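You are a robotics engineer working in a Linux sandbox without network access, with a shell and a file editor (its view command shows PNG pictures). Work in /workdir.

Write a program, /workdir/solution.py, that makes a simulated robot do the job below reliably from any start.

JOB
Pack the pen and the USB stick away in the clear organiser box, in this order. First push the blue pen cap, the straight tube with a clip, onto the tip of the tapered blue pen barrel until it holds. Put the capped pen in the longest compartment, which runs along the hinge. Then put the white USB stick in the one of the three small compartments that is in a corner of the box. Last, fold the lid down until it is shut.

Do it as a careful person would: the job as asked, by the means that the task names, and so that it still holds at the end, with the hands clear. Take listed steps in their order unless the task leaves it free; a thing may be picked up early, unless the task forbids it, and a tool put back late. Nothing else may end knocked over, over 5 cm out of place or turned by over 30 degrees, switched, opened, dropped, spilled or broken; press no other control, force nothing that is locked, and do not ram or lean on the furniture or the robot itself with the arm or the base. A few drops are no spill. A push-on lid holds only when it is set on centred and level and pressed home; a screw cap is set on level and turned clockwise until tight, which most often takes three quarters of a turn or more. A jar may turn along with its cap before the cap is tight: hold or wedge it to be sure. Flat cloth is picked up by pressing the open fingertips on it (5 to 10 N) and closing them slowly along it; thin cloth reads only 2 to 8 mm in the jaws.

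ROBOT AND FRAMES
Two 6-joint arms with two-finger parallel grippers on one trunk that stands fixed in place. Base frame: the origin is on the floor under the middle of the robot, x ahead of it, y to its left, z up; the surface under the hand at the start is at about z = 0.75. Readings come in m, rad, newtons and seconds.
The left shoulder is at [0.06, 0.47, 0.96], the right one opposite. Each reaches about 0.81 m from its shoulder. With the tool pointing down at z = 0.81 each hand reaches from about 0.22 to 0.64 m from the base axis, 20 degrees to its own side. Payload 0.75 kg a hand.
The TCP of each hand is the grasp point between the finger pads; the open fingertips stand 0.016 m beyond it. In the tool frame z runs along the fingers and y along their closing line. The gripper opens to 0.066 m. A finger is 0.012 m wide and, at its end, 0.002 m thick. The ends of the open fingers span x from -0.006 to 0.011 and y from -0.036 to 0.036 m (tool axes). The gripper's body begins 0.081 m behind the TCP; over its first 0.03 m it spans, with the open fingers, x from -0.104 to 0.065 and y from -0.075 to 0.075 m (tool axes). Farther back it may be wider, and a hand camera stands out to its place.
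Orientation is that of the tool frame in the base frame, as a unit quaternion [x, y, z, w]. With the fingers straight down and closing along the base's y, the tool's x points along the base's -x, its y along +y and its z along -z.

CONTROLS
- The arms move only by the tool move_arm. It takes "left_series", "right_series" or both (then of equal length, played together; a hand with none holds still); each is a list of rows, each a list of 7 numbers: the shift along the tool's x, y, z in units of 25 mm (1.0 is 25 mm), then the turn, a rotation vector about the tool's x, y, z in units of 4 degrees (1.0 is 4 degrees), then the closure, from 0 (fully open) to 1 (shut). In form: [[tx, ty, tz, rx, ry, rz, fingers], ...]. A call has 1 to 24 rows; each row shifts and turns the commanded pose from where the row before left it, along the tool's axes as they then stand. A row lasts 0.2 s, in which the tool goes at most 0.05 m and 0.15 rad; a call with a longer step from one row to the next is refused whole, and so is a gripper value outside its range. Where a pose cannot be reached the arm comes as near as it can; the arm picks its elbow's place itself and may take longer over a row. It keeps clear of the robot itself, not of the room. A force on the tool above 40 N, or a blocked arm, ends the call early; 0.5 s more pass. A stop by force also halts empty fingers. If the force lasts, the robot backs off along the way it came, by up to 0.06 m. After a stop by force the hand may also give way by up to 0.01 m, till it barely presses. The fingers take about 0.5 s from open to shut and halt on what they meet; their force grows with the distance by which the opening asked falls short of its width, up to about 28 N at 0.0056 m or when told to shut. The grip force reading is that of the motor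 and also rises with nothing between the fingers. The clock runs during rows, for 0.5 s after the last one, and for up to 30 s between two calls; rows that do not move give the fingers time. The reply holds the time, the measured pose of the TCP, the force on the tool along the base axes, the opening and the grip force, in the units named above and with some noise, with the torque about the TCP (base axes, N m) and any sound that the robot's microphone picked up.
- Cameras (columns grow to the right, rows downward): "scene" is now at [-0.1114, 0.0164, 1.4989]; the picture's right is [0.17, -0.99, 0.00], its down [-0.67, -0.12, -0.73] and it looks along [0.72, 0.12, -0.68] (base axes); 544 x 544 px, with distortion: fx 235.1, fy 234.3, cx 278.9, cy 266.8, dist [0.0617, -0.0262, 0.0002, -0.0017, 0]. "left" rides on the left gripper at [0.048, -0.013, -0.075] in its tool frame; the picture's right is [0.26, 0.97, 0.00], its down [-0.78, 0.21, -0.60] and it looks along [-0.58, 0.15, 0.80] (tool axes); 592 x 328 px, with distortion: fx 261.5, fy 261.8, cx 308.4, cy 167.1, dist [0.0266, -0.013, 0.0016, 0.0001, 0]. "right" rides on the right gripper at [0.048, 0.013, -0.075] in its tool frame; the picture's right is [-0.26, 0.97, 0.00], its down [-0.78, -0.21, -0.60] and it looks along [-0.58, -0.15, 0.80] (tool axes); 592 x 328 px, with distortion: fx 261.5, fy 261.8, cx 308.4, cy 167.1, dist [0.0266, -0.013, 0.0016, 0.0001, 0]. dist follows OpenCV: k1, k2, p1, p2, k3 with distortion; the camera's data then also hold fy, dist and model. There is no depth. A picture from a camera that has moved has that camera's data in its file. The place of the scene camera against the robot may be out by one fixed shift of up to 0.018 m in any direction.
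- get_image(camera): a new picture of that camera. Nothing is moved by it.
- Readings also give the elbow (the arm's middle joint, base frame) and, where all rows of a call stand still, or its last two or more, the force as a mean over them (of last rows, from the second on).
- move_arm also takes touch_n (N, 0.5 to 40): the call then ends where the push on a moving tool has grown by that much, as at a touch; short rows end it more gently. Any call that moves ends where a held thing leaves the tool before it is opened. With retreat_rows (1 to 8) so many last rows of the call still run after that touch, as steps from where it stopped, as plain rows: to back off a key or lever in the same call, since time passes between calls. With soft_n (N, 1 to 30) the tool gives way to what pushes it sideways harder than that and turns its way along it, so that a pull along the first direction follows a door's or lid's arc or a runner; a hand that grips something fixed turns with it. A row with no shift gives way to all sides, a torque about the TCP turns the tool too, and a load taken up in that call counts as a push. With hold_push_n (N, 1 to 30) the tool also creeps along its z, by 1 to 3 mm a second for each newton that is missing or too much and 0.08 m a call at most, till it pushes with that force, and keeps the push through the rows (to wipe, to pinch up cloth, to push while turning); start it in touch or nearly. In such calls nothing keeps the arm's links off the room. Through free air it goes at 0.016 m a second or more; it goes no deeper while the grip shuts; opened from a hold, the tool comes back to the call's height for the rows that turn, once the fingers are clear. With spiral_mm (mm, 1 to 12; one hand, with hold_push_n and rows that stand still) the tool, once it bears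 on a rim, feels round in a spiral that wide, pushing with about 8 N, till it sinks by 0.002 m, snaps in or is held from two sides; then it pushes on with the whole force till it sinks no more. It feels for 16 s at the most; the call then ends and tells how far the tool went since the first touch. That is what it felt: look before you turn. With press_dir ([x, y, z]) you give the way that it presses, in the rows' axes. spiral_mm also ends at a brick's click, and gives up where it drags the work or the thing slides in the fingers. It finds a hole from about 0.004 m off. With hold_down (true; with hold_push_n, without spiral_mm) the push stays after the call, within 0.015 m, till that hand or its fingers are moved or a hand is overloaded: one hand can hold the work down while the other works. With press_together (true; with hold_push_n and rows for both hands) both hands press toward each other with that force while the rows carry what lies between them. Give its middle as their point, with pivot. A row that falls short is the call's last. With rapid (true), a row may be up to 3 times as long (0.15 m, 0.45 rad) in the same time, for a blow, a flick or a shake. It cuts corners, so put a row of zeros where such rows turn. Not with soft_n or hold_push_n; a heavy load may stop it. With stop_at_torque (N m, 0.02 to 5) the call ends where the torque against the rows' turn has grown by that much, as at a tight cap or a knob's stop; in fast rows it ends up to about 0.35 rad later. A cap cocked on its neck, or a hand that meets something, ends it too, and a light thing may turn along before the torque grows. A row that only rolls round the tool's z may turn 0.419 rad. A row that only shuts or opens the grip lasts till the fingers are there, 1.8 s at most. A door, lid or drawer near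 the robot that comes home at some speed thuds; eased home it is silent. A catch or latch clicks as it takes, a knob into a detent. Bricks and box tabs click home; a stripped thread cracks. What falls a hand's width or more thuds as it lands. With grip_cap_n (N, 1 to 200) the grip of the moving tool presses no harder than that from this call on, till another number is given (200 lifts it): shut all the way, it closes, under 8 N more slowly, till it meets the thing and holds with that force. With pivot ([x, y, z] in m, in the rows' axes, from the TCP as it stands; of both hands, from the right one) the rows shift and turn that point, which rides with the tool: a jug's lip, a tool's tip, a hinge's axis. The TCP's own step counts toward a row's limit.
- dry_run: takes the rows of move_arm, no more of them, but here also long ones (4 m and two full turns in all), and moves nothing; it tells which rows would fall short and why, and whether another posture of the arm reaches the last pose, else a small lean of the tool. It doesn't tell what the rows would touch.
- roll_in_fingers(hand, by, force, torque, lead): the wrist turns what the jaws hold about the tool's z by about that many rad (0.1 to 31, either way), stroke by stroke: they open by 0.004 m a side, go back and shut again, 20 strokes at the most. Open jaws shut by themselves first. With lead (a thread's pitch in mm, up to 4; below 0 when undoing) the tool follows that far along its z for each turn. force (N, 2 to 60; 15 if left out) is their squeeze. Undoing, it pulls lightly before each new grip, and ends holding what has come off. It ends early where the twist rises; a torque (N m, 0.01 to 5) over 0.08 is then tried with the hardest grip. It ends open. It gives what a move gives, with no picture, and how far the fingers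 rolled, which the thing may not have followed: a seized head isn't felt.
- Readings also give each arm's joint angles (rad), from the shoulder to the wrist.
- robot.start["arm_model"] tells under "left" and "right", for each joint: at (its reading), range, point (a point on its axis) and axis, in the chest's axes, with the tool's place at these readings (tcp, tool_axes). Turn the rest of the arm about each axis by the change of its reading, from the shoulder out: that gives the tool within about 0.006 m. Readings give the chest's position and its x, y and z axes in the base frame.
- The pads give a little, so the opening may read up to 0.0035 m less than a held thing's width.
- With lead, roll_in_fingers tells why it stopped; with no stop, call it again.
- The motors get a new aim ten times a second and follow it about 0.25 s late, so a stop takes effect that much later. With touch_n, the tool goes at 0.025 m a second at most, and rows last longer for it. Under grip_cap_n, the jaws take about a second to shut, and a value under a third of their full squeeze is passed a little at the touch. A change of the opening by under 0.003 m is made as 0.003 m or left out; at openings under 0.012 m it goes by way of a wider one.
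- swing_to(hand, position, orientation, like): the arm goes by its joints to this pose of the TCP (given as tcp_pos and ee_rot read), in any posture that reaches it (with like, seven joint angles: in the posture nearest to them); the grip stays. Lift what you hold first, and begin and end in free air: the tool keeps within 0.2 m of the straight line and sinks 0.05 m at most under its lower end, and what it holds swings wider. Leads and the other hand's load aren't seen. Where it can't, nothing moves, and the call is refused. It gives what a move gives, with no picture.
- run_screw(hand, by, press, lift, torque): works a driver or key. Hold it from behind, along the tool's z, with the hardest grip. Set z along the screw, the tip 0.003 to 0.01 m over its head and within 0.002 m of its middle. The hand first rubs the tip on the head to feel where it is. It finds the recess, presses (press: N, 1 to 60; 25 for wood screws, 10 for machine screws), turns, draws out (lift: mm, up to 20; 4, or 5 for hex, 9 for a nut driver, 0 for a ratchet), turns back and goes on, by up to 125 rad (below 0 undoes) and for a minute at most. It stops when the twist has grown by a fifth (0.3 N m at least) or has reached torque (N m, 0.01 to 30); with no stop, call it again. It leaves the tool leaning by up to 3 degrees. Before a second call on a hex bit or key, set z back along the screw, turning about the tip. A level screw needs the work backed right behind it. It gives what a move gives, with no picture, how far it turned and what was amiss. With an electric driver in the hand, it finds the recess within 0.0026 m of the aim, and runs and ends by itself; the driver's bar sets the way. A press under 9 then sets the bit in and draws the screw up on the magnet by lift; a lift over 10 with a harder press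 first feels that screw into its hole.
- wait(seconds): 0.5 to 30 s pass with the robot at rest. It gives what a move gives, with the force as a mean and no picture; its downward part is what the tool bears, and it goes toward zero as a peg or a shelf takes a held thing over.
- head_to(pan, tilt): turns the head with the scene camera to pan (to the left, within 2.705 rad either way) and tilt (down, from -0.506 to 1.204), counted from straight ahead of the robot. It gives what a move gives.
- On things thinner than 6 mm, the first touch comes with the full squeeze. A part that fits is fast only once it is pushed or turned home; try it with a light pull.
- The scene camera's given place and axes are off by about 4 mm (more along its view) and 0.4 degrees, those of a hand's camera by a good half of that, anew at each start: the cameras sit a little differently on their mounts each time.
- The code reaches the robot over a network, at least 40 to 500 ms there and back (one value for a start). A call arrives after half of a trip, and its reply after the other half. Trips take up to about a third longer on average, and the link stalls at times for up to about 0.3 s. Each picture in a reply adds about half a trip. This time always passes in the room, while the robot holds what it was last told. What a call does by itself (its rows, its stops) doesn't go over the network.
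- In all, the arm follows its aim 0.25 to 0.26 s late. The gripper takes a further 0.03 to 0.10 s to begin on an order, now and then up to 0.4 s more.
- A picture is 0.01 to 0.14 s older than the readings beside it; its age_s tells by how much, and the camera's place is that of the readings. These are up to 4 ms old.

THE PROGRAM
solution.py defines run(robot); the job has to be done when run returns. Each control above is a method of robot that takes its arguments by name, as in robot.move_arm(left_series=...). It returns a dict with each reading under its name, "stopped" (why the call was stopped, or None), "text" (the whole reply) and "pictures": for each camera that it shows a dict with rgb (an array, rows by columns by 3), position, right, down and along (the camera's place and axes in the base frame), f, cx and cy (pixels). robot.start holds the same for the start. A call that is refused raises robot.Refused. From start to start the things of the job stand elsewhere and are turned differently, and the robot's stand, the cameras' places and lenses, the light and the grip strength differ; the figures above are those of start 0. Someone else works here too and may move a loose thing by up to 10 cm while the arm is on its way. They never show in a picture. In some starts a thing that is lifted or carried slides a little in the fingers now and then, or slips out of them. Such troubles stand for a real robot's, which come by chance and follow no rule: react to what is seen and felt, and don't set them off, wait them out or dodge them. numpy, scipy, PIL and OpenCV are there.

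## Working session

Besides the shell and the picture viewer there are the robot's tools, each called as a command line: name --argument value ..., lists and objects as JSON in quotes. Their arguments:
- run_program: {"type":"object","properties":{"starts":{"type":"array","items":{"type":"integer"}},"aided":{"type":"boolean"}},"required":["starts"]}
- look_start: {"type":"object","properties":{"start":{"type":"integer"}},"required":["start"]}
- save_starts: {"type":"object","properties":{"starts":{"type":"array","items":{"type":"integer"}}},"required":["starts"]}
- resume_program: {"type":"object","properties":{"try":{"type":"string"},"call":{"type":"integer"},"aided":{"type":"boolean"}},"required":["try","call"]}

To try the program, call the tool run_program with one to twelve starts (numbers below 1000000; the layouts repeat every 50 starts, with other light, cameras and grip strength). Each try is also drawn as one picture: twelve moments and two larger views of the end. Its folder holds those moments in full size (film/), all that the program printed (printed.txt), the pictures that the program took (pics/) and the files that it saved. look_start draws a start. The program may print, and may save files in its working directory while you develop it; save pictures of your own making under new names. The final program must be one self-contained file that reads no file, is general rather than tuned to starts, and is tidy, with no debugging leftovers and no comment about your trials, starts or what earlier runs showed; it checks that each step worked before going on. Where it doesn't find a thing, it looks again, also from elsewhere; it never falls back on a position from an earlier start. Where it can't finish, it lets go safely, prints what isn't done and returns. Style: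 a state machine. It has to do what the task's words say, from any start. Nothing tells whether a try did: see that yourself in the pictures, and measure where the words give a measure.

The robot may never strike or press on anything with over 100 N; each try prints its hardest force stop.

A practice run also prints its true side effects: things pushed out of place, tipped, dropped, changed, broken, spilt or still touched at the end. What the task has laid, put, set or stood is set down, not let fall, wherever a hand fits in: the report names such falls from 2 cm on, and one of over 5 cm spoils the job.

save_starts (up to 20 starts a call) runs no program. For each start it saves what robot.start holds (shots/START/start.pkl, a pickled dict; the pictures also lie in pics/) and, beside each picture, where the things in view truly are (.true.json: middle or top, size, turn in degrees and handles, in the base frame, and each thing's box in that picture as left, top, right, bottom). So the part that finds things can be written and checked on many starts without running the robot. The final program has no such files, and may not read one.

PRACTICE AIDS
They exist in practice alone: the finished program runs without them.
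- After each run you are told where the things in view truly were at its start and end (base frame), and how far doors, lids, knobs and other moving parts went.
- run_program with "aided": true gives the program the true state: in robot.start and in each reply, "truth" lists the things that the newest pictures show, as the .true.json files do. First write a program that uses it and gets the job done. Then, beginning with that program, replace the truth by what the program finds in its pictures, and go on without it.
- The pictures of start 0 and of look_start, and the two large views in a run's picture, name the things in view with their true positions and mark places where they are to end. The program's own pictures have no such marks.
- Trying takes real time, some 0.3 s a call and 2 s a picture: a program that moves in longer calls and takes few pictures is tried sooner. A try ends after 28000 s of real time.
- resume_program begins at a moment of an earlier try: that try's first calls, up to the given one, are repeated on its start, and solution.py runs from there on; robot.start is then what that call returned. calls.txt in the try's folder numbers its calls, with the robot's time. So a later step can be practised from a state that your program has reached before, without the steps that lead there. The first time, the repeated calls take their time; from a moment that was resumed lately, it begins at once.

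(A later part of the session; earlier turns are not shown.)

```bash
cd /workdir && cat src/c_pieces.py src/e_plan.py
```

```text
# ---------------------------------------------------------------- the loose pieces
# A piece's frame: origin in its middle, x toward its head (the cap's mouth, the barrel's tip,
# the stick's plug, the pen's barrel), z up as it lies.

WOOD = np.array([130.0, 105.0, 80.0])


def blueness(rgb):
    return np.clip(((rgb[..., 2] - rgb[..., :2].max(-1)) / (rgb[..., 2] + 12) - 0.08) / 0.36, 0, 1)


def coolness(rgb):
    """A laxer test for blue, for pieces that are only a few pixels wide."""
    return np.clip(0.45 + 3 * (rgb[..., 2] - rgb[..., 0]) / (rgb[..., 2] + rgb[..., 0] + 10), 0, 1)


def whiteness(rgb):
    return np.clip(np.minimum(rgb[..., 1:].min(-1) - 0.6 * rgb[..., 0], rgb[..., 1] - 80) / 50, 0, 1)


class Piece:
    """A kind of loose thing. Profiles list x and half width, in mm, of its coloured parts and its metal head."""

    def __init__(self, name, length, height, grip_at, profile, metal=()):
        self.name, self.length, self.height, self.grip_at = name, length, height, grip_at
        self.profile, self.metal = np.array(profile) / 1000, np.array(metal).reshape(-1, 2) / 1000
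        self.span = self.profile[[0, -1], 0]
        self.width = 2 * np.interp(grip_at, *self.profile.T)
        self.girth = 2 * np.interp(np.linspace(*self.span), *self.profile.T).mean()
        self.is_round = self.width < 1.2 * height

    def body(self):
        """Points on the piece's surface, for keeping it clear of other things."""
        return np.array([[x, y * self.width / 2, z * self.height / 2] for x in np.linspace(-0.5, 0.5, 12) * self.length
                         for y, z in ((1, 0), (-1, 0), (0, 1), (0, -1))])

    def core(self, pose):
        """The ends of the line that runs inside the coloured part."""
        return carry(pose, np.outer(self.span + [0.007, -0.007], (1, 0, 0)))

    def outline(self, eye):
        """Points on a round piece's edge as seen from the eye, their outward directions, and which are metal."""
        near, along = unit(eye * [0, 1, 1]), np.array([1.0, 0, 0])
        side = np.cross(near, along)
        rows = [[*(x * along + radius * (math.sin(a) * side + math.cos(a) * near)), *way * along, False]
                for (x, radius), way in zip(self.profile[[0, -1]], (-1, 1)) for a in np.linspace(-0.8, 0.8, 6)]
        for profile in (self.profile, self.metal):
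            rows += [[*(x * along + way * np.interp(x, *profile.T) * side), *way * side, profile is self.metal]
                     for x in np.arange(profile[0, 0] + 0.001, profile[-1, 0], 0.0015) for way in (-1, 1)]
        rows = np.array(rows)
        return rows[:, :3], rows[:, 3:6], rows[:, 6] > 0


CAP = Piece("pen cap", 0.062, 0.0136, -0.004, [(-20.8, 5.8), (-16, 6.3), (-10, 6.6), (27.2, 6.6)],
            metal=[(27.2, 6.8), (30.5, 6.8)])
BARREL = Piece("pen barrel", 0.076, 0.012, -0.004,
               [(-33.5, 3.3), (-26, 4.7), (-18, 5.4), (-10, 5.8), (2, 5.8), (11.6, 5.6), (11.8, 4.4), (20.8, 4.2)],
               metal=[(21, 4.1), (25, 3.7), (30, 2.5), (35, 1.0), (36.5, 0.6)])
PEN = Piece("capped pen", 0.112, 0.0136, -0.008,
            [(-45.8, 5.8), (-35, 6.6), (2.2, 6.6), (6.1, 5.6), (28, 5.8), (44, 4.7), (51.5, 3.3)])
STICK = Piece("USB stick", 0.061, 0.011, -0.003,
              [(-30.5, 4), (-28, 8.5), (-24, 11.3), (-19, 12), (9, 12), (14, 11.3), (18, 8.5), (20.5, 4)])
CAP_IN_PEN = frame((-0.025, 0, 0))
BARREL_IN_PEN = frame((0.018, 0, 0), spin("z", 180))


def balanced(view, points):
    """The picture with its light evened out, so that the bare table at the points has its usual colour."""
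    pixels = view.project(points)
    colours = np.stack([sample(view.rgb[..., c], pixels) for c in range(3)], -1)
    wooden = colours[colours[:, 0] > 1.1 * colours[:, 2] + 4]
    return view.rgb * (WOOD / np.median(wooden, 0) if len(wooden) > 20 else 1)


def table_grid(low, high, cell):
    xs, ys = np.arange(low[0], high[0], cell), np.arange(low[1], high[1], cell)
    return np.stack([*np.meshgrid(xs, ys, indexing="ij"), np.full((len(xs), len(ys)), TABLE + 0.007)], -1)


class Patch:
    """A patch of a piece's colour on the table."""

    def __init__(self, points, cell):
        self.axis = np.linalg.eigh(np.cov(points.T))[1][:, -1]
        low, high = np.percentile((points - points.mean(0)) @ self.axis, [0.3, 99.7])
        self.centre = points.mean(0) + self.axis * (low + high) / 2
        self.length = high - low + cell
        self.girth = len(points) * cell ** 2 / self.length

    def misfit(self, piece):
        """Under 1 where the patch has the size of the piece."""
        return math.hypot((self.length - np.ptp(piece.span)) / 0.006, (self.girth / piece.girth - 1) / 0.2)


def find_patches(view, piece, low, high, room):
    """The patches of the piece's colour between two corners on the table.

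    The box is pale and bluish itself: in it, only a hand's camera tells the pieces apart.
    """
    cell = 0.0006 if view.arm else 0.0015
    grid = table_grid(low, high, cell)
    rgb, pixels = cv2.GaussianBlur(balanced(view, grid[::8, ::8].reshape(-1, 3)), (0, 0), 0.6), view.project(grid)
    tint = whiteness if not piece.is_round else blueness if view.arm else coolness
    mask = sample(tint(rgb), pixels) > 0.45
    if tint is not blueness:
        red = sample(rgb[..., 0], pixels)
        ground = ndimage.grey_opening(red, (round(0.03 / cell),) * 2)
        stands_out = (red > 1.25 * ground) & (view.arm is not None)
        mask[mask] = stands_out[mask] | ~room.hides(view.pose[:3, 3], grid[mask])
    operation, radius = (cv2.MORPH_CLOSE, 0.0035) if piece.is_round else (cv2.MORPH_OPEN, 0.0075)
    disc = cv2.getStructuringElement(cv2.MORPH_ELLIPSE, (round(radius / cell) * 2 + 1,) * 2)
    labels, _ = ndimage.label(cv2.morphologyEx(mask.astype(np.uint8), operation, disc))
    patches = []
    for label, part in enumerate(ndimage.find_objects(labels), 1):
        points = grid[part][labels[part] == label]
        if 0.3 < len(points) * cell ** 2 / (np.ptp(piece.span) * piece.girth) < 3:
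            patches.append(Patch(points, cell))
    return patches


def lying_pose(view, piece, patch):
    """The piece's pose. Of the patch's two ends, one has more bare metal beyond it than the other."""
    stubs = piece.length / 2 + piece.span * [1, -1]
    beyond = patch.length / 2 + np.linspace(stubs.min() + 0.002, stubs.max() - 0.001, 8)
    rgb = balanced(view, table_grid(patch.centre - 0.06, patch.centre + 0.06, 0.004).reshape(-1, 3))
    wood = [np.mean([sample(warmth(rgb), view.project(patch.centre + way * beyond[:, None] * patch.axis + side))
                     for side in np.outer([-0.001, 0, 0.001], np.cross(UP, patch.axis))]) for way in (1, -1)]
    head = patch.axis * (1 if (wood[0] < wood[1]) == (stubs[1] > stubs[0]) else -1)
    middle = patch.centre - head * piece.span.mean()
    return frame((*middle[:2], TABLE + piece.height / 2), spin("z", bearing(head)))


class OutlineMatch:
    """The edges in a picture that lie within reach (pixels) of the outline of a round piece at this pose.

    With search, the outline is first slid by up to that many pixels to where it fits the blue best,
    leaving out the line (two points) along which another blue piece lies.
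    """

    def __init__(self, view, piece, pose, reach, search=0, other=None):
        self.view = view
        rgb = cv2.GaussianBlur(view.rgb, (0, 0), 0.6)
        points, outward, metal = piece.outline(carry(np.linalg.inv(pose), view.pose[:3, 3]))
        pixels = view.project(carry(pose, points))
        along = unit(view.project(carry(pose, points + [0.001, 0, 0])) - pixels)
        across = along[:, ::-1] * [-1, 1]
        across *= np.sign(((view.project(carry(pose, points + 0.001 * outward)) - pixels) * across).sum(1))[:, None]
        sides = outward[:, 0] == 0
        normals = np.where(sides[:, None], across, along * outward[:, :1])
        if search:
            blue = blueness(rgb)
            if other is not None:
                cv2.line(blue, *view.project(other).round().astype(int).tolist(), 0.0, 52)
            shifts = np.mgrid[-search:search + 1:2, -search:search + 1:2].reshape(2, -1).T
            inner, outer = (sample(blue, (pixels + way * normals)[~metal] + shifts[:, None], np.nan)
                            for way in (-2.5, 2.5))
            fits = np.nansum((inner - outer) * np.where(sides, 1, 2)[~metal], 1)
            pixels = pixels + shifts[(fits * np.exp(-(shifts ** 2).sum(1) / (2 * search) ** 2)).argmax()]
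        steps = np.arange(-reach - 2, reach + 2.01, 0.25)
        colours = np.stack([sample(rgb[..., c], pixels + steps[:, None, None] * normals, np.nan) for c in range(3)], -1)
        ground = colours[-4:].mean(0)
        unlike = np.linalg.norm(colours - ground, axis=-1) / (0.3 * np.linalg.norm(ground, axis=-1) + 10)
        inside = np.where(metal, np.minimum(unlike, 1), blueness(colours))
        strength = np.nan_to_num(-ndimage.gaussian_filter1d(inside, 4, axis=0, order=1, mode="nearest"))
        best = (strength * np.exp(-0.3 * (steps[:, None] / reach) ** 2)).argmax(0)
        found = (strength.max(0) > 0.025) & (np.abs(steps[best]) < reach) & np.isfinite(inside).all(0)
        self.points, self.normals, self.sides = points[found], normals[found], sides[found]
        self.pixels = (pixels + steps[best, None] * normals)[found]

    def misses(self, pose, swell):
        """In pixels. Swell is how much wider blur makes the piece look."""
        return ((self.view.project(carry(pose, self.points)) - self.pixels) * self.normals).sum(1) + swell * self.sides


class PairFit:
    """How two arms hold their pieces, fitted to a picture from each hand; both pictures show both pieces.

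    offset is the shift from where the second arm has its hand to where the first sees it.
    """

    PAIRS = list(itertools.product(range(2), repeat=2))  # who holds the piece, and who sees it
    # Likely size of the unknowns: each piece's shift and tilt in the fingers, the offset, each outline's swell.
    DOUBT = np.r_[[0.004, 0.0006, 0.002, 0.09, 0.012] * 2, [0.004] * 3, [1.5] * 4]

    def __init__(self, views, offset=(0, 0, 0)):
        self.views, self.matches = views, {}
        start = x = np.r_[np.zeros(10), offset, np.zeros(4)]
        for reach, own, across in ((6, 30, None), (6, 0, 40), (5, 0, 0), (3, 0, 0)):
            for holder, seer in self.PAIRS:
                search = own if holder == seer else across
                if search is not None:
                    other = None if holder == seer else views[seer].arm.held.core(self.pose(x, seer, seer))
                    self.matches[holder, seer] = OutlineMatch(views[seer], views[holder].arm.held,
                                                              self.pose(x, holder, seer), reach, search, other)
            x = robust_fit(lambda x: 0.5 * np.concatenate([*self.misses(x).values(), (x - start) / self.DOUBT]), x)
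        self.grips, self.offset = [self.grip(x, 0), self.grip(x, 1)], x[10:13]
        self.supports = {pair: int((np.abs(misses) < 1.2).sum()) for pair, misses in self.misses(x).items()}
        self.second_in_first = np.linalg.inv(self.pose(x, 0, 0)) @ self.pose(x, 1, 0)

    def grip(self, x, holder):
        change, pads = x[5 * holder:][:5], frame((0, 0, TIP - 0.006))
        return pads @ frame(change[:3], turn([0, *change[3:]])) @ np.linalg.inv(pads) @ self.views[holder].arm.grip

    def pose(self, x, holder, seer):
        return shifted(self.views[holder].hand @ self.grip(x, holder), x[10:13] * (holder - seer))

    def misses(self, x):
        return {pair: match.misses(self.pose(x, *pair), x[13 + self.PAIRS.index(pair)])
                for pair, match in self.matches.items()}

# ---------------------------------------------------------------- choosing poses and routes

PLAY = 0.014  # how much wider than a piece the fingers are opened to take it
LET_GO = 0.005  # and to let go of it in a compartment
STRADDLE = 0.056  # the opening that takes the lid's edge loosely between the fingers
RAISED = 80  # the angle to which a fallen lid is led


def parked(arm):
    """Joint readings that keep the hand high at its own side; the wrist's roll stays as it is."""
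    return np.r_[arm.joints_for(hand_pose((0.27, 0.3 * arm.side, 1.05), 180))[:5], arm.q[5]]


def route(room, arm, end):
    """Joint readings from where the arm is to the end, bent toward the parked pose as far as needed."""
    parts = np.linspace(0, 1, 41)[:, None]
    straight = arm.q + parts * (end - arm.q)
    bend = np.minimum(1, 1.3 * np.sin(math.pi * parts)) * (parked(arm) - straight) * [1, 1, 1, 1, 1, 0]
    points, best = arm.points, None
    for share in (0, 0.1, 0.2, 0.35, 0.6, 1):
        path = straight + share * bend
        clouds = [carry(arm.pose_at(q, arm.error), points) for q in path]
        rooms = np.array([(room.clearance(cloud), cloud[:, 2].min() - TABLE - 0.012) for cloud in clouds])
        margin = (rooms.min(0) - np.minimum(np.minimum(rooms[0], rooms[-1]) - 0.002, 0.018)).min()
        if best is None or margin > best[0]:
            best = (margin, path)
        if margin >= 0:
            break
    return best[1]


def first_feasible(room, arm, options, points, least):
    """Of (cost, poses) options, the cheapest whose poses are in reach and have that much clearance."""
    for _, poses in sorted(options, key=lambda option: option[0]):
        if all(room.clearance(carry(pose, points)) >= least for pose in poses) and arm.path_through(poses):
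            return poses
    return None


def aimed(arm, hand, target, direction, distance):
    """The hand, shifted till its camera has the target at that direction and distance."""
    return shifted(hand, target - carry(hand @ arm.mount, unit(direction) * distance))


def plan_look(room, arm, target, distance=0.2):
    """A pose from which the hand's camera looks down on the target between the open fingers."""
    options, now = [], bearing(arm.pose[:3, 0])
    turns = itertools.product(range(0, 360, 20), range(-39, 40, 13), (-7, 8, 23, 38, 53))
    around = target + 0.03 * np.array([[1, 0, 0], [-1, 0, 0], [0, 1, 0], [0, -1, 0]])
    for (heading, roll, pitch), far in itertools.product(turns, (0, 0.05)):
        hand = aimed(arm, hand_pose((0, 0, 0), heading, roll, pitch), target, (0, -0.235, 1), distance + far)
        eye = carry(hand, arm.mount[:3, 3])
        slant = math.degrees(math.acos(unit(eye - target)[2]))
        if slant < 32:
            hidden = room.hides(eye, around).sum()
            options.append((slant + 10 * hidden + 200 * far + abs((heading - now + 180) % 360 - 180) / 30, [hand]))
    poses = first_feasible(room, arm, options, hand_points(FULL_OPENING), 0.015)
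    return None if poses is None else poses[0]


def plan_take(room, arm, piece, lying, turns):
    """The hand's poses above a lying piece and on it, with tool x at one of the turns from its head."""
    options, spot = [], carry(lying, (piece.grip_at, 0, 0))
    points = hand_points(piece.width + PLAY)
    for turned, roll, pitch in itertools.product(turns, (0, -7, 7), range(-30, 31, 10)):
        hand = hand_pose(spot, bearing(lying[:3, 0]) + turned, roll, pitch)
        hand = backed(hand, (TABLE + 0.0003 - carry(hand, points)[:, 2].min()) / -hand[2, 2])
        above = hand @ frame((max(0.0, piece.length / 2 - 0.022), 0, -0.065))
        tight = max(0.0, 0.012 - room.clearance(carry(hand, points)))
        if room.clearance(carry(above, hand_points(FULL_OPENING))) > 0.004:
            cost = 2 * abs(roll) + abs(pitch) + 0.3 * pitch + 3000 * tight
            options.append((cost, [above, backed(hand, 0.025), hand]))
    return first_feasible(room, arm, options, points, 0.0)


def lowered(hand, points, height):
    """The hand, shifted till the lowest of its points is at that height."""
    return shifted(hand, UP * (height - carry(hand, points)[:, 2].min()))


def plan_stow(room, arm, piece, grip, compartment, start):
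    """The cost, and the hand's poses from above the rim down to where it lets go in the compartment."""
    points, options = hand_points(piece.width + LET_GO, piece, grip), []
    low, high = compartment
    if piece.is_round:
        turns = itertools.product((90, -90), (0, -6, 6), (-32, -28, -24, -20, 20, 24, 28, 32))
        places = list(itertools.product(np.arange(low[0] + 0.051, high[0] - 0.015, 0.003),
                                        np.linspace(low[1] + 0.075, high[1] - 0.075, 3)))
    else:
        turns = itertools.product((90, -90), range(-20, 21, 5), (0, -5, 5))
        places = compartment.mean(0) + list(itertools.product((-0.003, 0, 0.003), (-0.004, 0, 0.004)))
    for heading, tilt, roll in turns:
        lying = room.box @ frame(rotation=spin("z", heading) @ spin("y", tilt) @ spin("x", roll))
        centred = lowered(lying @ np.linalg.inv(grip), points, TABLE + FLOOR)
        swing = np.linalg.norm(gap(start, centred)[3:])
        for place, height in itertools.product(places, (0.003, 0.0055, 0.008)):
            hand = shifted(centred, room.box[:3, :3] @ [*place, height])
            above = backed(hand, (RIM + 0.015) / -hand[2, 2])
            stretch = max(math.dist(backed(pose, 0.2)[:3, 3], arm.chain.points[1]) for pose in (hand, above))
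            fall = (hand @ grip)[2, 3] - TABLE - FLOOR - piece.height / 2
            if stretch < 0.6 and fall < 0.015 and hand[2, 2] < -0.7:
                tight = max(0.0, 0.009 - room.clearance(carry(hand, points)))
                cost = 4000 * tight + 1000 * fall + 0.5 * abs(tilt) + 0.1 * abs(roll) + 2 * swing
                options.append((cost + 300 * max(0.0, stretch - 0.57), [above, between(above, hand, 0.5), hand]))
    poses = first_feasible(room, arm, options, points, -0.001)
    return None if poses is None else (next(cost for cost, option in options if option is poses), poses)


def plan_raise(room, arm):
    """Poses that put one open finger under the fallen lid's side edge, lead the lid upright, and come away.

    Nearer to the hinge than the lid's middle, the finger would lift the light box instead.
    """
    for forward, way in itertools.product((0.55, 0.8, 1.05, 1.3), (1, -1)):
        along, poses = room.box[:3, :3] @ unit((forward, -arm.side, -0.65 - 0.2 * forward)), []
        for angle in np.linspace(FALLEN, RAISED, 73):
            radius, depth = (np.interp(angle, (98, 125), ends) for ends in ((0.15, 0.105), (0.029, 0.021)))
            lid = lid_frame(room.box, angle)
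            across = way * arm.side * unit(np.cross(lid[:3, 2], along))
            edge = carry(lid, (LID_DEPTH, BOX_HALF[1] * arm.side, radius))
            hand = frame(edge, np.transpose([np.cross(across, along), across, along]))
            poses.append(hand @ frame((0, -way * FULL_OPENING / 2, depth - TIP)))
        first, last = poses[0] @ frame((0, way * 0.002, 0)), poses[-1] @ frame((0, way * 0.008, 0))
        poses = [backed(first, 0.07), first, *poses, last, backed(last, 0.07)]
        if arm.path_through(poses):
            return poses
    return None


def plan_fold(room, arm):
    """Poses that straddle the lid's free edge beside the latch, lead it down on the lower finger, and slip out."""
    angles = np.linspace(room.lid, 5.5, 28)
    for steep, y, way in itertools.product((30, 37, 45), (0.1, 0.125), (1, -1)):
        poses = []
        for angle in angles:
            lean, depth = (np.interp(angle, (5.5, 86), ends) for ends in ((54, steep), (0.018, 0.042)))
            tip = carry(lid_frame(room.box, angle), (-0.007, y * arm.side, LID_LENGTH - depth))
            hand = hand_pose(tip, bearing(room.box[:3, 0]) + 90 * way, -way * lean)
            poses.append(hand @ frame((0, way * STRADDLE / 2, -TIP)))
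        poses = [backed(poses[0], 0.07), *poses, shifted(poses[-1], -0.04 * room.box[:3, 0])]
        if arm.path_through(poses):
            return poses
    return None


def plan_press(room, arm):
    """Poses that bring the shut fingertips down onto the shut lid, near its free edge and beside the latch."""
    options = [(abs(turned) / 10 + abs(roll), [backed(hand, TIP + 0.05), backed(hand, TIP)])
               for turned, roll in itertools.product(range(-180, 180, 30), (0, -15, 15))
               for hand in [hand_pose(carry(room.box, (-0.065, 0.035 - 0.08 * (arm.side < 0), SHUT_HEIGHT)),
                                      bearing(arm.pose[:3, 0]) + turned, roll)]]
    return first_feasible(room, arm, options, BODY, 0.01)
```

```bash
cd /workdir && cat src/d_rig.py src/e_zcap.py; cat mk.sh rec.py; cat off.py; cat pm.py; cat sh.py
```

```text
# ---------------------------------------------------------------- the robot

FULL_OPENING = 0.066
TIP = 0.016
FINGER_CORNERS = np.array([[0.008, -0.0335, TIP], [0.008, 0.0335, TIP]])
# How far the aim must lead each joint against weight and friction, in rad, and in rad per metre of the weight's lever.
SAG_BY_LEVER = np.array([0, 52, 20, 78, 39, 0]) * 1e-3
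FRICTION = np.array([2.8, 4.6, 7, 2.4, 3.8, 3.7]) * 1e-3
FRICTION_BY_LEVER = np.array([0, 32, 0, 0, 0, 0]) * 1e-3
STIFFNESS = np.array([200, 300, 300, 100, 100, 50])  # N m per rad
# Likely size of an arm's errors: joint offsets, shift of its base, shift and turn of its camera.
ARM_DOUBT = np.r_[[0.012] * 3, [0.05] * 3, [0.004] * 3, [0.002] * 3, [0.004] * 3]
SCENE_DOUBT = np.r_[[0.012] * 3, [0.007] * 3]


def hand_body():
    """Points on the edges of the gripper's rail, camera, bracket and wrist."""
    parts = [((-0.024, -0.075, -0.1), (0.022, 0.075, -0.074)), ((0.022, -0.035, -0.1), (0.067, 0.035, -0.07)),
             ((-0.122, -0.028, -0.15), (-0.024, 0.028, -0.085)), ((-0.04, -0.035, -0.23), (0.035, 0.035, -0.1))]
    return np.vstack([np.linspace(a, b, 2 + int(math.dist(a, b) / 0.012)) for part in parts
                      for a, b in itertools.combinations(itertools.product(*zip(*part)), 2)
                      if np.count_nonzero(np.subtract(a, b)) == 1])


BODY = hand_body()
FINGER = np.array([[x * min(0.006 + 0.38 * up, 0.028), y * min(0.002 + 0.48 * up, 0.028), TIP - up]
                   for up in np.arange(0, 0.09, 0.003) for x, y in ((-1, 0), (1, 0), (-1, 1), (0, 1), (1, 1))])


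def hand_points(opening, piece=None, grip=None):
    """Points on the hand, and on what it holds, in the tool frame."""
    finger = FINGER + [0, opening / 2, 0]
    return np.vstack([finger, finger * [1, -1, 1], BODY, *([carry(grip, piece.body())] if piece else [])])


class Arm:
    """What is known of one arm: its readings, its calibration and the aim its motors were given."""

    def __init__(self, name, start):
        self.name, self.side = name, 1 if name == "left" else -1
        self.chain = Chain(start["arm_model"][name], start["chest position"])
        self.mount = np.linalg.inv(self.chain.tool) @ View(start["pictures"][name]).as_read
        self.error = np.zeros(len(ARM_DOUBT))
        self.closure, self.load = 0.0, np.zeros(6)
        self.held = self.grip = None
        self.read(start)
        self.aim, self.aim_known = self.q, False

    def read(self, reply):
        turned = Rotation.from_quat(reply[self.name + "_ee_rot"]).as_matrix()
        angles = np.array(reply[self.name + "_joint angles"])[self.chain.used]
        exact = self.chain.solve(frame(reply[self.name + "_tcp_pos"], turned), angles)
        self.q = exact if exact is not None and np.abs(exact - angles).max() < 0.01 else angles
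        self.opening = reply[self.name + "_opening"]

    @property
    def pose(self):
        return self.pose_at(self.q, self.error)

    @property
    def points(self):
        return hand_points(self.opening, self.held, self.grip)

    def still_holds(self):
        if self.held and not -0.005 < self.opening - self.held.width < 0.005:
            self.held = None
        return self.held is not None

    def check_hold(self):
        piece = self.held
        if not self.still_holds():
            raise Setback(f"the {piece.name} is not in the fingers")

    def pose_at(self, q, error):
        return shifted(self.chain.pose(q + error[:6]), error[6:9])

    def mount_with(self, error):
        return shifted(self.mount, error[9:12]) @ frame(rotation=turn(error[12:]))

    def joints_for(self, pose, near=None):
        """The joint readings at which the hand truly has this pose, or None."""
        reach = pose[:3, 3] - self.error[6:9] - 0.2 * pose[:3, 2] - self.chain.points[1]
        if np.linalg.norm(reach) > 0.601:
            return None
        if near is None:
            waist = self.chain.zero[0] + self.chain.axes[0, 2] * math.radians(
                bearing(reach) - bearing(self.chain.tool[:3, 3] - self.chain.points[0]))
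            seed = np.array([waist, 0.3, 1.6, 0.0, 1.2, 0.0])
            seed[5] = self.chain.axes[5] @ self.chain.tool[:3, 2] * turn_vector(
                self.chain.pose(seed)[:3, :3].T @ pose[:3, :3])[2]
        else:
            seed = near + self.error[:6]
        q = self.chain.solve(shifted(pose, -self.error[6:9]), seed)
        if q is None:
            return None
        if near is None and q[4] < 0:
            q = q * [1, 1, 1, 1, -1, 1] + [0, 0, 0, math.pi, 0, math.pi]
        q = q - self.error[:6]
        if near is None:
            q = (q + math.pi) % math.tau - math.pi
        margin = 0.1 if near is None else 0.02
        in_range = np.all(q > self.chain.low + margin) and np.all(q < self.chain.high - margin)
        return q if in_range and q[2] > 0.3 and q[4] > 0.2 else None

    def path_through(self, poses, near=None):
        """The joint readings for each of the poses in turn, or None."""
        path = []
        for pose in poses:
            near = self.joints_for(pose, near)
            if near is None:
                return None
            path.append(near)
        return path

    def aim_for(self, q, way=0):
        """The aim that brings the joints to rest at q when they turn that way (-1, 0 or 1 each)."""
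        lever = self.chain.jacobian(q, backed(self.chain.pose(q), 0.1)[:3, 3])[2]
        return q + self.load + SAG_BY_LEVER * lever + way * (FRICTION + FRICTION_BY_LEVER * np.abs(lever))

    def aims(self, path):
        """The motors' present aim, then those that take the joints along the path."""
        aims, anchor, way = [self.aim], self.q, np.zeros(6)
        for q in path:
            moves = np.abs(q - anchor) > 0.002
            way, anchor = np.where(moves, np.sign(q - anchor), way), np.where(moves, q, anchor)
            aims.append(self.aim_for(q, way))
        return aims

    def rows(self, aims):
        """The rows for move_arm that lead from each aim to the next."""
        steps = [np.linalg.inv(a) @ b for a, b in itertools.pairwise(map(self.chain.pose, aims))]
        return [[*(step[:3, 3] / 0.025).tolist(), *(np.degrees(turn_vector(step[:3, :3])) / 4).tolist(), self.closure]
                for step in steps]

    def row_counts(self, path, shift, angle):
        """How many rows of that size each step of the path takes."""
        return [rows_for(a, b, shift, angle) + 1e-6 for a, b in itertools.pairwise(map(self.chain.pose, path))]


class Rig:
    """Moves the arms by their true poses and takes pictures with true camera poses."""

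    def __init__(self, robot):
        self.robot = robot
        self.left, self.right = self.arms = [Arm(name, robot.start) for name in ("left", "right")]
        self.scene_error = np.zeros(6)
        self.sounds = []

    def take(self, reply):
        """Note a reply's readings and sounds; returns why its call was stopped, or None."""
        for arm in self.arms:
            arm.read(reply)
        return self.listen(reply)["stopped"]

    def listen(self, reply):
        self.sounds += [line for line in reply["text"].splitlines() if line.startswith("heard")]
        return reply

    def heard(self, sound):
        return any(sound in line for line in self.sounds)

    def move(self, rows):
        """Send each arm its rows; returns why the move was stopped, or None."""
        try:
            return self.take(self.robot.move_arm(**{arm.name + "_series": rows[arm] for arm in rows}))
        except self.robot.Refused as refusal:
            raise Setback(f"a move was refused: {refusal}") from None

    def play(self, paths):
        """Take the arms along paths of joint readings that are of equal length."""
        aims = {arm: arm.aims(path) for arm, path in paths.items()}
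        marks = np.cumsum([0, *np.ceil(np.max([arm.row_counts(aims[arm], 0.04, 0.13) for arm in aims], 0))])
        for first in range(0, int(marks[-1]), 24):
            parts = {arm: resampled(aims[arm], marks, np.arange(first, min(first + 24, marks[-1]) + 1)) for arm in aims}
            stopped = self.move({arm: arm.rows(part) for arm, part in parts.items()})
            for arm, part in parts.items():
                arm.aim, arm.aim_known = (arm.q, False) if stopped else (part[-1], arm.aim_known)
            if stopped:
                raise Setback(f"a move was stopped: {stopped}")

    def renew_aim(self, arm):
        """Give the motors an absolute aim, from which the rows count again. Only in free air."""
        q = arm.aim_for(arm.q)
        pose = arm.chain.pose(q)
        try:
            self.take(self.robot.swing_to(hand=arm.name, position=pose[:3, 3].tolist(),
                                          orientation=Rotation.from_matrix(pose[:3, :3]).as_quat().tolist()))
        except self.robot.Refused:
            return
        arm.aim, arm.aim_known = q, True

    def travel(self, routes):
        """Go through free air along routes of joint readings."""
        for arm in routes:
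            if not arm.aim_known:
                self.renew_aim(arm)
        marks = {arm: np.cumsum([0, *arm.row_counts(route, 0.025, 0.1)]) for arm, route in routes.items()}
        parts = np.linspace(0, 1, math.ceil(max(mark[-1] for mark in marks.values())) + 1)[1:]
        self.play({arm: resampled(route, marks[arm], parts * marks[arm][-1]) for arm, route in routes.items()})

    def line(self, goals, step=0.02, within=None):
        """Go straight; with within, go on correcting till the hands are that near their goals."""
        count = math.ceil(max(1, *(rows_for(arm.pose, pose, step) for arm, pose in goals.items())))
        parts = np.linspace(0, 1, count + 1)[1:]
        paths = {arm: arm.path_through([between(arm.pose, pose, part) for part in parts], arm.q)
                 for arm, pose in goals.items()}
        if None in paths.values():
            raise Setback("a straight move is out of reach")
        self.play(paths)
        for _ in range(3 if within else 0):
            off = [arm for arm, pose in goals.items() if rows_for(arm.pose, pose, within, 12 * within) > 1]
            if not off:
                break
            self.play({arm: paths[arm][-1:] for arm in off})

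    def press(self, goals, point, forces):
        """Hold the hands at their goals and have each push with its force at the point."""
        paths = {arm: arm.path_through([pose] * 2, arm.q) for arm, pose in goals.items()}
        if None in paths.values():
            raise Setback("the place to press is out of reach")
        try:
            for arm in goals:
                arm.load = arm.chain.jacobian(arm.q, point)[:3].T @ forces[arm] / STIFFNESS
            self.play(paths)
        finally:
            for arm in goals:
                arm.load = np.zeros(6)

    def fingers(self, arm, opening):
        """Set the opening while the arm's aim stays as it is."""
        arm.closure = float(np.clip(1 - opening / FULL_OPENING, 0, 1))
        self.move({arm: [[0] * 6 + [arm.closure]] * 2})

    def look(self, arm=None):
        """A picture from the arm's hand camera, or else from the scene camera."""
        name = arm.name if arm else "scene"
        view = View(self.listen(self.robot.get_image(camera=name))["pictures"][name], arm)
        if arm:
            exact = arm.chain.solve(view.as_read @ np.linalg.inv(arm.mount), arm.q)
            view.q = arm.q if exact is None else exact
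            view.hand = arm.pose_at(view.q, arm.error)
        view.pose = camera_pose(view, arm.error if arm else self.scene_error)
        return view

    def calibrate(self, views, place):
        """Fit the errors of both arms and of the scene camera, and the box's place, to the pictures."""
        size = len(ARM_DOUBT)
        doubt = np.r_[ARM_DOUBT, ARM_DOUBT, SCENE_DOUBT]
        corners = {arm: [finger_corners(view) for view in views if view.arm is arm] for arm in self.arms}

        def split(x):
            return {self.left: x[:size], self.right: x[size:2 * size], None: x[2 * size:-3]}

        def misses(x):
            errors, box = split(x), flat_frame(*x[-3:])
            parts = [0.5 * match.misses(box, camera_pose(match.view, errors[match.view.arm])) for match in matches]
            for match in {match.view.arm: match for match in matches if match.view.arm}.values():
                arm = match.view.arm
                seen = np.median(corners[arm], 0)
                parts.append((match.view.project(FINGER_CORNERS, arm.mount_with(errors[arm])) - seen).ravel())
            return np.concatenate([*parts, 0.5 * x[:-3] / doubt])

        x = np.r_[self.left.error, self.right.error, self.scene_error, place]
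        for reach in (3, 2):
            matches = [BoxMatch(view, flat_frame(*x[-3:]), reach) for view in views]
            x = robust_fit(misses, x)
            for view in views:
                view.pose = camera_pose(view, split(x)[view.arm])
        self.left.error, self.right.error, self.scene_error = split(x).values()
        return x[-3:], [match.support(flat_frame(*x[-3:])) for match in matches]


def rows_for(a, b, shift, angle=0.1):
    """How many steps of that shift and angle it takes from pose a to pose b."""
    change = gap(a, b)
    return max(np.linalg.norm(change[:3]) / shift, np.linalg.norm(change[3:]) / angle)


def camera_pose(view, error):
    """The true pose of the picture's camera, given the errors of its arm or of the scene camera."""
    if view.arm:
        return view.arm.pose_at(view.q, error) @ view.arm.mount_with(error)
    return frame(view.as_read[:3, 3] + error[:3], turn(error[3:]) @ view.as_read[:3, :3])


def finger_corners(view):
    """The pixels of the outer corners of the open fingertips, which tie the camera to the fingers."""
    arm, found = view.arm, []
    bright = cv2.GaussianBlur(view.rgb.max(2), (0, 0), 0.6)
    for corner, pixel in zip(FINGER_CORNERS, view.project(FINGER_CORNERS, arm.mount)):
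        near_finger = corner[1] * arm.side < 0
        outward = (0.8 * arm.side, -0.6) if near_finger else (-0.05 * arm.side, -1)
        x, y = pixel.astype(int) - 20
        patch = cv2.resize(bright[y:y + 41, x:x + 41], None, fx=4, fy=4, interpolation=cv2.INTER_CUBIC)
        labels, _ = ndimage.label(patch < np.percentile(patch, [5, 60]).mean())
        finger = np.argwhere(labels == np.bincount(labels[labels > 0]).argmax())[:, ::-1]
        reach = finger @ outward
        found.append((finger[reach > reach.max() - 1.5].mean(0) + 0.5) / 4 - 0.5 + (x, y))
    return found



# ---------------------------------------------------------------- capping the pen

class Capping:
    """The left hand holds the cap still, mouth forward; the right hand brings the barrel to it.

    The hands lean apart at right angles, so each one's camera shows what the other's can't.
    A depth is how far the barrel's tip is past the cap's mouth.
    """

    CAP_ROLL, BARREL_ROLL = -28, -64
    SEATED = 0.026
    ABREAST = (0.024, 0.026)  # depth and distance aside at which both cameras see both pieces

    def __init__(self, rig, room):
        self.rig, (self.left, self.right) = rig, rig.arms
        self.offset = np.zeros(3)
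        stages = [(0.0, 0.06), self.ABREAST, (-0.015, 0.026), (-0.015,), (self.SEATED + 0.01,)]
        for z, x, y in itertools.product(np.arange(0.82, 0.9, 0.015), (0.28, 0.265, 0.3), (0.04, 0.0)):
            self.cap = frame((x - CAP.length / 2, y, z), spin("x", self.CAP_ROLL))
            hands = [self.cap_hand()], [self.barrel_hand(self.cap_hand(), *stage) for stage in stages]
            if all(first_feasible(room, arm, [(0, poses)], arm.points, 0.012) for arm, poses in zip(rig.arms, hands)):
                return
        raise Setback("there is no room to join the pen")

    def cap_hand(self):
        return self.cap @ np.linalg.inv(self.left.grip)

    def barrel_hand(self, cap_hand, depth, aside=0.0):
        """The right hand's pose that has the barrel parallel to the cap, at that depth and that far aside."""
        barrel = frame(((CAP.length + BARREL.length) / 2 - depth, 0, 0),
                       spin("z", 180) @ spin("x", self.CAP_ROLL + self.BARREL_ROLL))
        barrel = shifted(barrel, aside * unit(barrel[:3, 2] - UP))
        return shifted(cap_hand @ self.left.grip @ barrel @ np.linalg.inv(self.right.grip), -self.offset)

    @staticmethod
    def tip(barrel_in_cap):
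        """The depth of the barrel's tip, and how far it is off the cap's axis."""
        x, y, z = carry(barrel_in_cap, (BARREL.length / 2, 0, 0))
        return CAP.length / 2 - x, math.hypot(y, z)

    def tip_as_read(self):
        barrel = shifted(self.right.pose @ self.right.grip, self.offset)
        return self.tip(np.linalg.inv(self.left.pose @ self.left.grip) @ barrel)

    def bring(self, depth, aside=0.0, **how):
        self.rig.line({self.right: self.barrel_hand(self.left.pose, depth, aside)}, **how)
        for arm in self.rig.arms:
            arm.check_hold()

    def fit(self):
        return PairFit([self.rig.look(arm) for arm in self.rig.arms], self.offset)

    def measure(self):
        """Learn how the pieces sit in the fingers; if that moves the hands much, look once more."""
        for _ in range(3):
            self.rig.line({self.left: self.cap_hand()}, step=0.01, within=0.003)
            self.bring(*self.ABREAST, step=0.01, within=0.003)
            fit = self.fit()
            if min(fit.supports.values()) < 15:
                raise Setback("the pieces can't be made out in the fingers")
            change = max(np.abs(carry(grip - arm.grip, arm.held.body())).max()
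                         for arm, grip in zip(self.rig.arms, fit.grips))
            (self.left.grip, self.right.grip), self.offset = fit.grips, fit.offset
            if change < 0.003:
                return

    def enter(self):
        """Bring the tip before the mouth, slide it in, and look that it is inside."""
        self.bring(-0.013, self.ABREAST[1], step=0.01)
        self.bring(-0.013, step=0.01)
        self.bring(-0.004, step=0.003, within=0.0015)
        self.bring(0.003, step=0.002, within=0.002)
        self.bring(0.014, step=0.002)
        depth, off_axis = self.tip(self.fit().second_in_first)
        if depth < 0.004 or off_axis > 0.005:
            raise Setback("the tip missed the cap's mouth")

    def press_home(self):
        """Push the pieces together, harder step by step, till the snap is heard."""
        rig, left, right = self.rig, self.left, self.right
        rig.sounds.clear()
        self.bring(self.SEATED - 0.002, step=0.002)
        still = left.pose
        mouth, axis = carry(still @ left.grip, (CAP.length / 2, 0, 0)), (still @ left.grip)[:3, 0]
        for force in range(6, 27, 2):
            depth = self.tip_as_read()[0]
            if rig.heard("snap") or depth > self.SEATED + 0.01:
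                break
            goals = {left: still, right: self.barrel_hand(still, depth)}
            rig.press(goals, mouth, {left: force * axis, right: -force * axis})
        rig.press({left: left.pose, right: right.pose}, mouth, {left: axis, right: -axis})
        if not rig.heard("snap") or rig.heard("pop"):
            raise Setback("the cap did not snap on")

    def withdraw(self):
        axis = (self.left.pose @ self.left.grip)[:3, 0]
        self.rig.line({self.right: shifted(self.right.pose, (self.tip_as_read()[0] + 0.015) * axis)}, step=0.005)
#!/bin/bash
cd /workdir; cat src/*.py "$@" rec.py > solution.py; python3 -m py_compile solution.py && wc -l solution.py

# ---- development recorder ----
import pickle as _pk, builtins as _bi, traceback as _tb
LOG=[]; CALLS=[]; _out=[]; TAG=['']
def print(*a,**k):
    if str(a[0]).startswith('Next'): TAG[0]=a[0][6:26]
    _out.append('[%d] '%len(CALLS)+' '.join(str(x) for x in a))
class _Rec:
    def __init__(s,r):
        s._r=r; s.start=r.start; s.Refused=r.Refused; s._old=[]
        if 'RESUME' in globals():
            s.start,s._old=_pk.load(open('/workdir/runs/%s/calls.pkl'%RESUME[0],'rb')); s._old=s._old[:RESUME[1]]
            s._pics=_pk.load(open('/workdir/runs/%s/log.pkl'%RESUME[0],'rb'))
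        s._last=s.start
    def _call(s,n,k):
        i=len(CALLS)
        if i>=len(s._old): return getattr(s._r,n)(**k)
        assert s._old[i][0]==n,(i,n,s._old[i][0])
        if 'refused' in s._old[i][2]: raise s.Refused(s._old[i][2]['refused'])
        return dict(s._old[i][2],pictures={l['cam']:l['pic'] for l in s._pics if l['call']==i+1})
    def __getattr__(s,n):
        def g(**k):
            try: r=s._call(n,k)
            except s._r.Refused as e:
                CALLS.append((n,k,{'refused':str(e)})); print('REFUSED',n,e); raise
            CALLS.append((n,k,{a:b for a,b in r.items() if a!='pictures'}))
            if r.get('stopped'): print('STOPPED',r['stopped'])
            for line in r.get('text','').split('\n'):
                if not line.startswith(('t:','left_','right_','chest','head','left joints','right joints','taken')): print('TEXT',line)
            if 't' in r: s._last=r
            for c,p in r.get('pictures',{}).items():
                LOG.append(dict(tag=TAG[0],cam=c,pic=p,call=len(CALLS),read={a:b for a,b in s._last.items() if a not in('pictures','text')},truth=r.get('truth')))
            return r
        return g
_look=Rig.look
def _look2(self,arm=None):
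    v=_look(self,arm); LOG[-1].update(pose=v.pose,hand=getattr(v,'hand',None),held={a.held.name:(a.pose,a.grip) for a in self.arms if a.held}); return v
Rig.look=_look2
_run=run
def run(robot):
    np.set_printoptions(suppress=True,precision=4,linewidth=200)
    rec=_Rec(robot)
    try: _run(rec)
    except Exception: print(_tb.format_exc()); _bi.print(_tb.format_exc()[-600:])
    finally:
        _pk.dump(LOG,open('log.pkl','wb')); _pk.dump((rec.start,CALLS),open('calls.pkl','wb')); open('out.txt','w').write('\n'.join(_out)+'\n')
        _bi.print('\n'.join([l for l in _out if 'DBG' not in l and 'Next' not in l and 'TEXT' not in l and 'STOPPED' not in l])[-500:])
import pickle,sys,numpy as np
np.set_printoptions(suppress=True,precision=4,linewidth=200)
import glob
src=''.join(open(f).read() for f in sorted(glob.glob('src/*.py')))
exec(compile(src,'src','exec'))
def mm(x): return np.round(np.array(x)*1000,1)
class Fake:
    def __init__(s,n=0): s.start=pickle.load(open(f'shots/{n}/start.pkl','rb'))
BOXES=[(x,y,0.) for x in(.457,.507) for y in(.02,.07,.12)]
from mont import mont
def vw(l):
    v=View(l['pic']); v.pose=l['pose']; v.hand=l['hand']; return v
def strip(v,c,ax,L=.05,W=.012,res=.0002):
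    side=unit(np.cross(ax,c-v.pose[:3,3]))
    s=np.arange(-L,L,res); t=np.arange(-W,W,res)
    P=c+s[None,:,None]*ax+t[:,None,None]*side
    px=v.project(P).astype(np.float32)
    return cv2.remap(v.rgb,px[...,0],px[...,1],cv2.INTER_CUBIC)
import sys,glob,cv2
from mont import mont
P=sorted(glob.glob(f'runs/{sys.argv[1]}/pics/*.png')); a,b=int(sys.argv[2]),int(sys.argv[3])
ims=[];lab=[]
for p in P:
    n=int(p.split('/')[-1].split('_')[0])
    if a<=n<=b:
        im=cv2.imread(p)[:,:,::-1]
        if 'scene' in p: im=cv2.resize(im[180:344,140:436],None,fx=2,fy=2,interpolation=cv2.INTER_CUBIC)
        ims.append(im); lab.append(p.split('/')[-1][:-4])
mont(ims,int(sys.argv[4]),scale=float(sys.argv[5]),labels=lab)
import sys,pickle
run=sys.argv[1]; a=int(sys.argv[2]) if len(sys.argv)>2 else 0; b=int(sys.argv[3]) if len(sys.argv)>3 else 10**6
L=pickle.load(open(f'runs/{run}/log.pkl','rb'))
rows=[(l['call'],0,f"<{i}{l['cam'][0]}>") for i,l in enumerate(L)]; c=0
for line in open(f'runs/{run}/out.txt'):
    if line.startswith('['):
        try: c=int(line[1:line.index(']')])
        except: pass
    if 'stops so far' not in line: rows.append((c,1,line.replace('DBG ','').replace('np.float64','').replace('array','').replace('  ',' ').replace('  ',' ')))
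for c,k,t in sorted(rows,key=lambda r:r[:2]):
    if a<=c<=b: print(t,end='')
```

```bash
cd /workdir && ./mk.sh && cat runs/032_start813339/printed.txt && cat runs/032_start48213/printed.txt && cat t28.py
```

```text
1648 solution.py
Next: measure the box.
Next: pick up the cap.
Next: pick up the barrel.
Next: push the cap onto the barrel.
Next: put the pen in the long compartment.
Next: pick up the USB stick.
Setback: the USB stick is no longer where it was.
Next: pick up the USB stick.
Next: put the USB stick in the corner compartment.
Setback: something is in the way of the USB stick.
Next: put the USB stick in the corner compartment.
Setback: something is in the way of the USB stick.
Next: put the USB stick in the corner compartment.
Setback: the USB stick was laid down to be taken anew.
Next: pick up the USB stick.
Next: put the USB stick in the corner compartment.
Next: fold the lid down.
Setback: the lid has fallen back.
Next: raise the lid, which has fallen back.
Next: fold the lid down.
Next: make sure that the lid is shut.
Done: the capped pen and the USB stick are in their compartments and the lid is shut.
Next: measure the box.
Next: pick up the cap.
Next: pick up the barrel.
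Next: push the cap onto the barrel.
Next: put the pen in the long compartment.
Next: pick up the USB stick.
Setback: the fingers missed the USB stick.
Next: pick up the USB stick.
Next: put the USB stick in the corner compartment.
Setback: the USB stick is not to be found.
Next: pick up the USB stick.
Setback: the USB stick is not to be found.
Next: pick up the USB stick.
Setback: the USB stick is not to be found.
Next: pick up the USB stick.
Setback: the USB stick is not to be found.
Next: pick up the USB stick.
Setback: the USB stick is not to be found.
Next: pick up the USB stick.
Next: fold the lid down.
Setback: the lid has fallen back.
Next: raise the lid, which has fallen back.
Next: fold the lid down.
Next: make sure that the lid is shut.
Done: the capped pen and the USB stick are in their compartments and the lid is shut.
import pickle,sys,glob,numpy as np
names={'pen cap':'pen cap','pen barrel':'pen barrel','USB stick':'wide USB stick'}
for d in sorted(glob.glob(f'runs/{sys.argv[1]}_start*')):
    L=pickle.load(open(d+'/log.pkl','rb')); out=[]
    for i,l in enumerate(L):
        T={o['name']:o for o in l['truth'] or []}
        for n,(pose,grip) in l.get('held',{}).items():
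            P=pose@grip
            if n=='capped pen':
                if 'pen cap' not in T: continue
                t=np.array(T['pen cap']['centre']); p=(P@[-0.025,0,0,1])[:3]
            else:
                k=[m for m in T if n.split()[-1] in m]
                if not k: continue
                t=np.array(T[k[0]]['centre']); p=P[:3,3]
            e=P[:3,:3].T@(t-p)*1000
            out.append(f"{i}{n.split()[-1][:3]}({e[0]:.0f},{e[1]:.0f},{e[2]:.0f})")
    print(d[5:],' '.join(out))
```

run_program --starts '[48213,813339]' --aided true

```text
start 48213: the program ran to its end; ended at 556 s after 275 calls; force stops 0; side effects: none; picture: runs/033_start48213/film.png
truly, at the start (base frame, m): pen barrel middle [0.29, -0.05, 0.756], turned -90.0 degrees; organiser's long back compartment top [0.504, -0.032, 0.752], turned -90.0 degrees; wide USB stick middle [0.355, -0.309, 0.755], turned -40.0 degrees; organiser's right small compartment top [0.411, -0.106, 0.752], turned -90.0 degrees; organiser lid middle [0.564, 0.02, 0.904], turned to 86.0 degrees (shut 0.0, open 191.0); organiser latch middle [0.543, 0.02, 1.01], turned to 26.0 degrees (shut 0.0, open 80.0); pen cap middle [0.259, 0.1, 0.758], turned -90.0 degrees; organiser box middle [0.457, 0.02, 0.777], turned -90.0 degrees
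truly, at the end (base frame, m): pen barrel middle [0.523, -0.097, 0.759], turned 180.0 degrees; organiser's long back compartment top [0.498, -0.042, 0.752], turned -90.0 degrees; wide USB stick middle [0.411, -0.121, 0.757], turned -89.0 degrees; organiser's right small compartment top [0.405, -0.117, 0.752], turned -90.0 degrees; organiser lid middle [0.453, 0.01, 0.813], turned to -0.0 degrees (shut 0.0, open 191.0); organiser latch middle [0.346, 0.009, 0.8], turned to 26.3 degrees (shut 0.0, open 80.0); organiser box middle [0.451, 0.01, 0.777], turned -90.0 degrees
truly, parts that move: organiser lid turns from 0 (shut) to 191 (open) degrees: 86 at the start, -0 to 191.9 on the way, -0 at the end; organiser latch turns from 0 (shut) to 80 (open) degrees: 26 at the start, 26 to 26.4 on the way, 26.3 at the end; quiet key slides from 0 (shut) to 1 (open) mm: -0 at the start, -0 to -0 on the way, -0 at the end; clean key slides from 0 (shut) to 1 (open) mm: -0 at the start, -0 to -0 on the way, -0 at the end; sleep key slides from 0 (shut) to 1 (open) mm: -0 at the start, -0 to -0 on the way, -0 at the end; eco key slides from 0 (shut) to 1 (open) mm: -0 at the start, -0 to -0 on the way, -0 at the end; light key slides from 0 (shut) to 1 (open) mm: -0 at the start, -0 to -0 on the way, -0 at the end; timer key slides from 0 (shut) to 1 (open) mm: -0 at the start, -0 to -0 on the way, -0 at the end
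[158] Setback: the USB stick is not to be found.
[187] Setback: the USB stick is not to be found.
[231] Setback: the lid has fallen back.
[275] Done: the capped pen and the USB stick are in their compartments and the lid is shut.

start 813339: the program ran to its end; ended at 298 s after 156 calls; force stops 0; side effects: none; picture: runs/033_start813339/film.png
truly, at the start (base frame, m): pen barrel middle [0.34, 0.05, 0.756], turned -90.0 degrees; organiser's long back compartment top [0.554, 0.068, 0.752], turned -90.0 degrees; wide USB stick middle [0.514, -0.117, 0.755], turned -168.0 degrees; organiser's right small compartment top [0.461, -0.006, 0.752], turned -90.0 degrees; organiser lid middle [0.614, 0.12, 0.904], turned to 86.0 degrees (shut 0.0, open 191.0); organiser latch middle [0.593, 0.12, 1.01], turned to 26.0 degrees (shut 0.0, open 80.0); pen cap middle [0.309, 0.2, 0.758], turned -90.0 degrees; organiser box middle [0.507, 0.12, 0.777], turned -90.0 degrees
truly, at the end (base frame, m): pen barrel middle [0.581, 0.128, 0.759], turned 2.0 degrees; organiser's long back compartment top [0.555, 0.067, 0.752], turned -90.0 degrees; wide USB stick middle [0.465, -0.013, 0.757], turned -88.0 degrees; organiser's right small compartment top [0.461, -0.007, 0.752], turned -90.0 degrees; organiser lid middle [0.51, 0.119, 0.813], turned to -0.0 degrees (shut 0.0, open 191.0); organiser box middle [0.508, 0.119, 0.777], turned -90.0 degrees
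truly, parts that move: organiser lid turns from 0 (shut) to 191 (open) degrees: 86 at the start, -0 to 86 on the way, -0 at the end; organiser latch turns from 0 (shut) to 80 (open) degrees: 26 at the start, 26 to 26 on the way, 26 at the end
[156] Done: the capped pen and the USB stick are in their compartments and the lid is shut.
```

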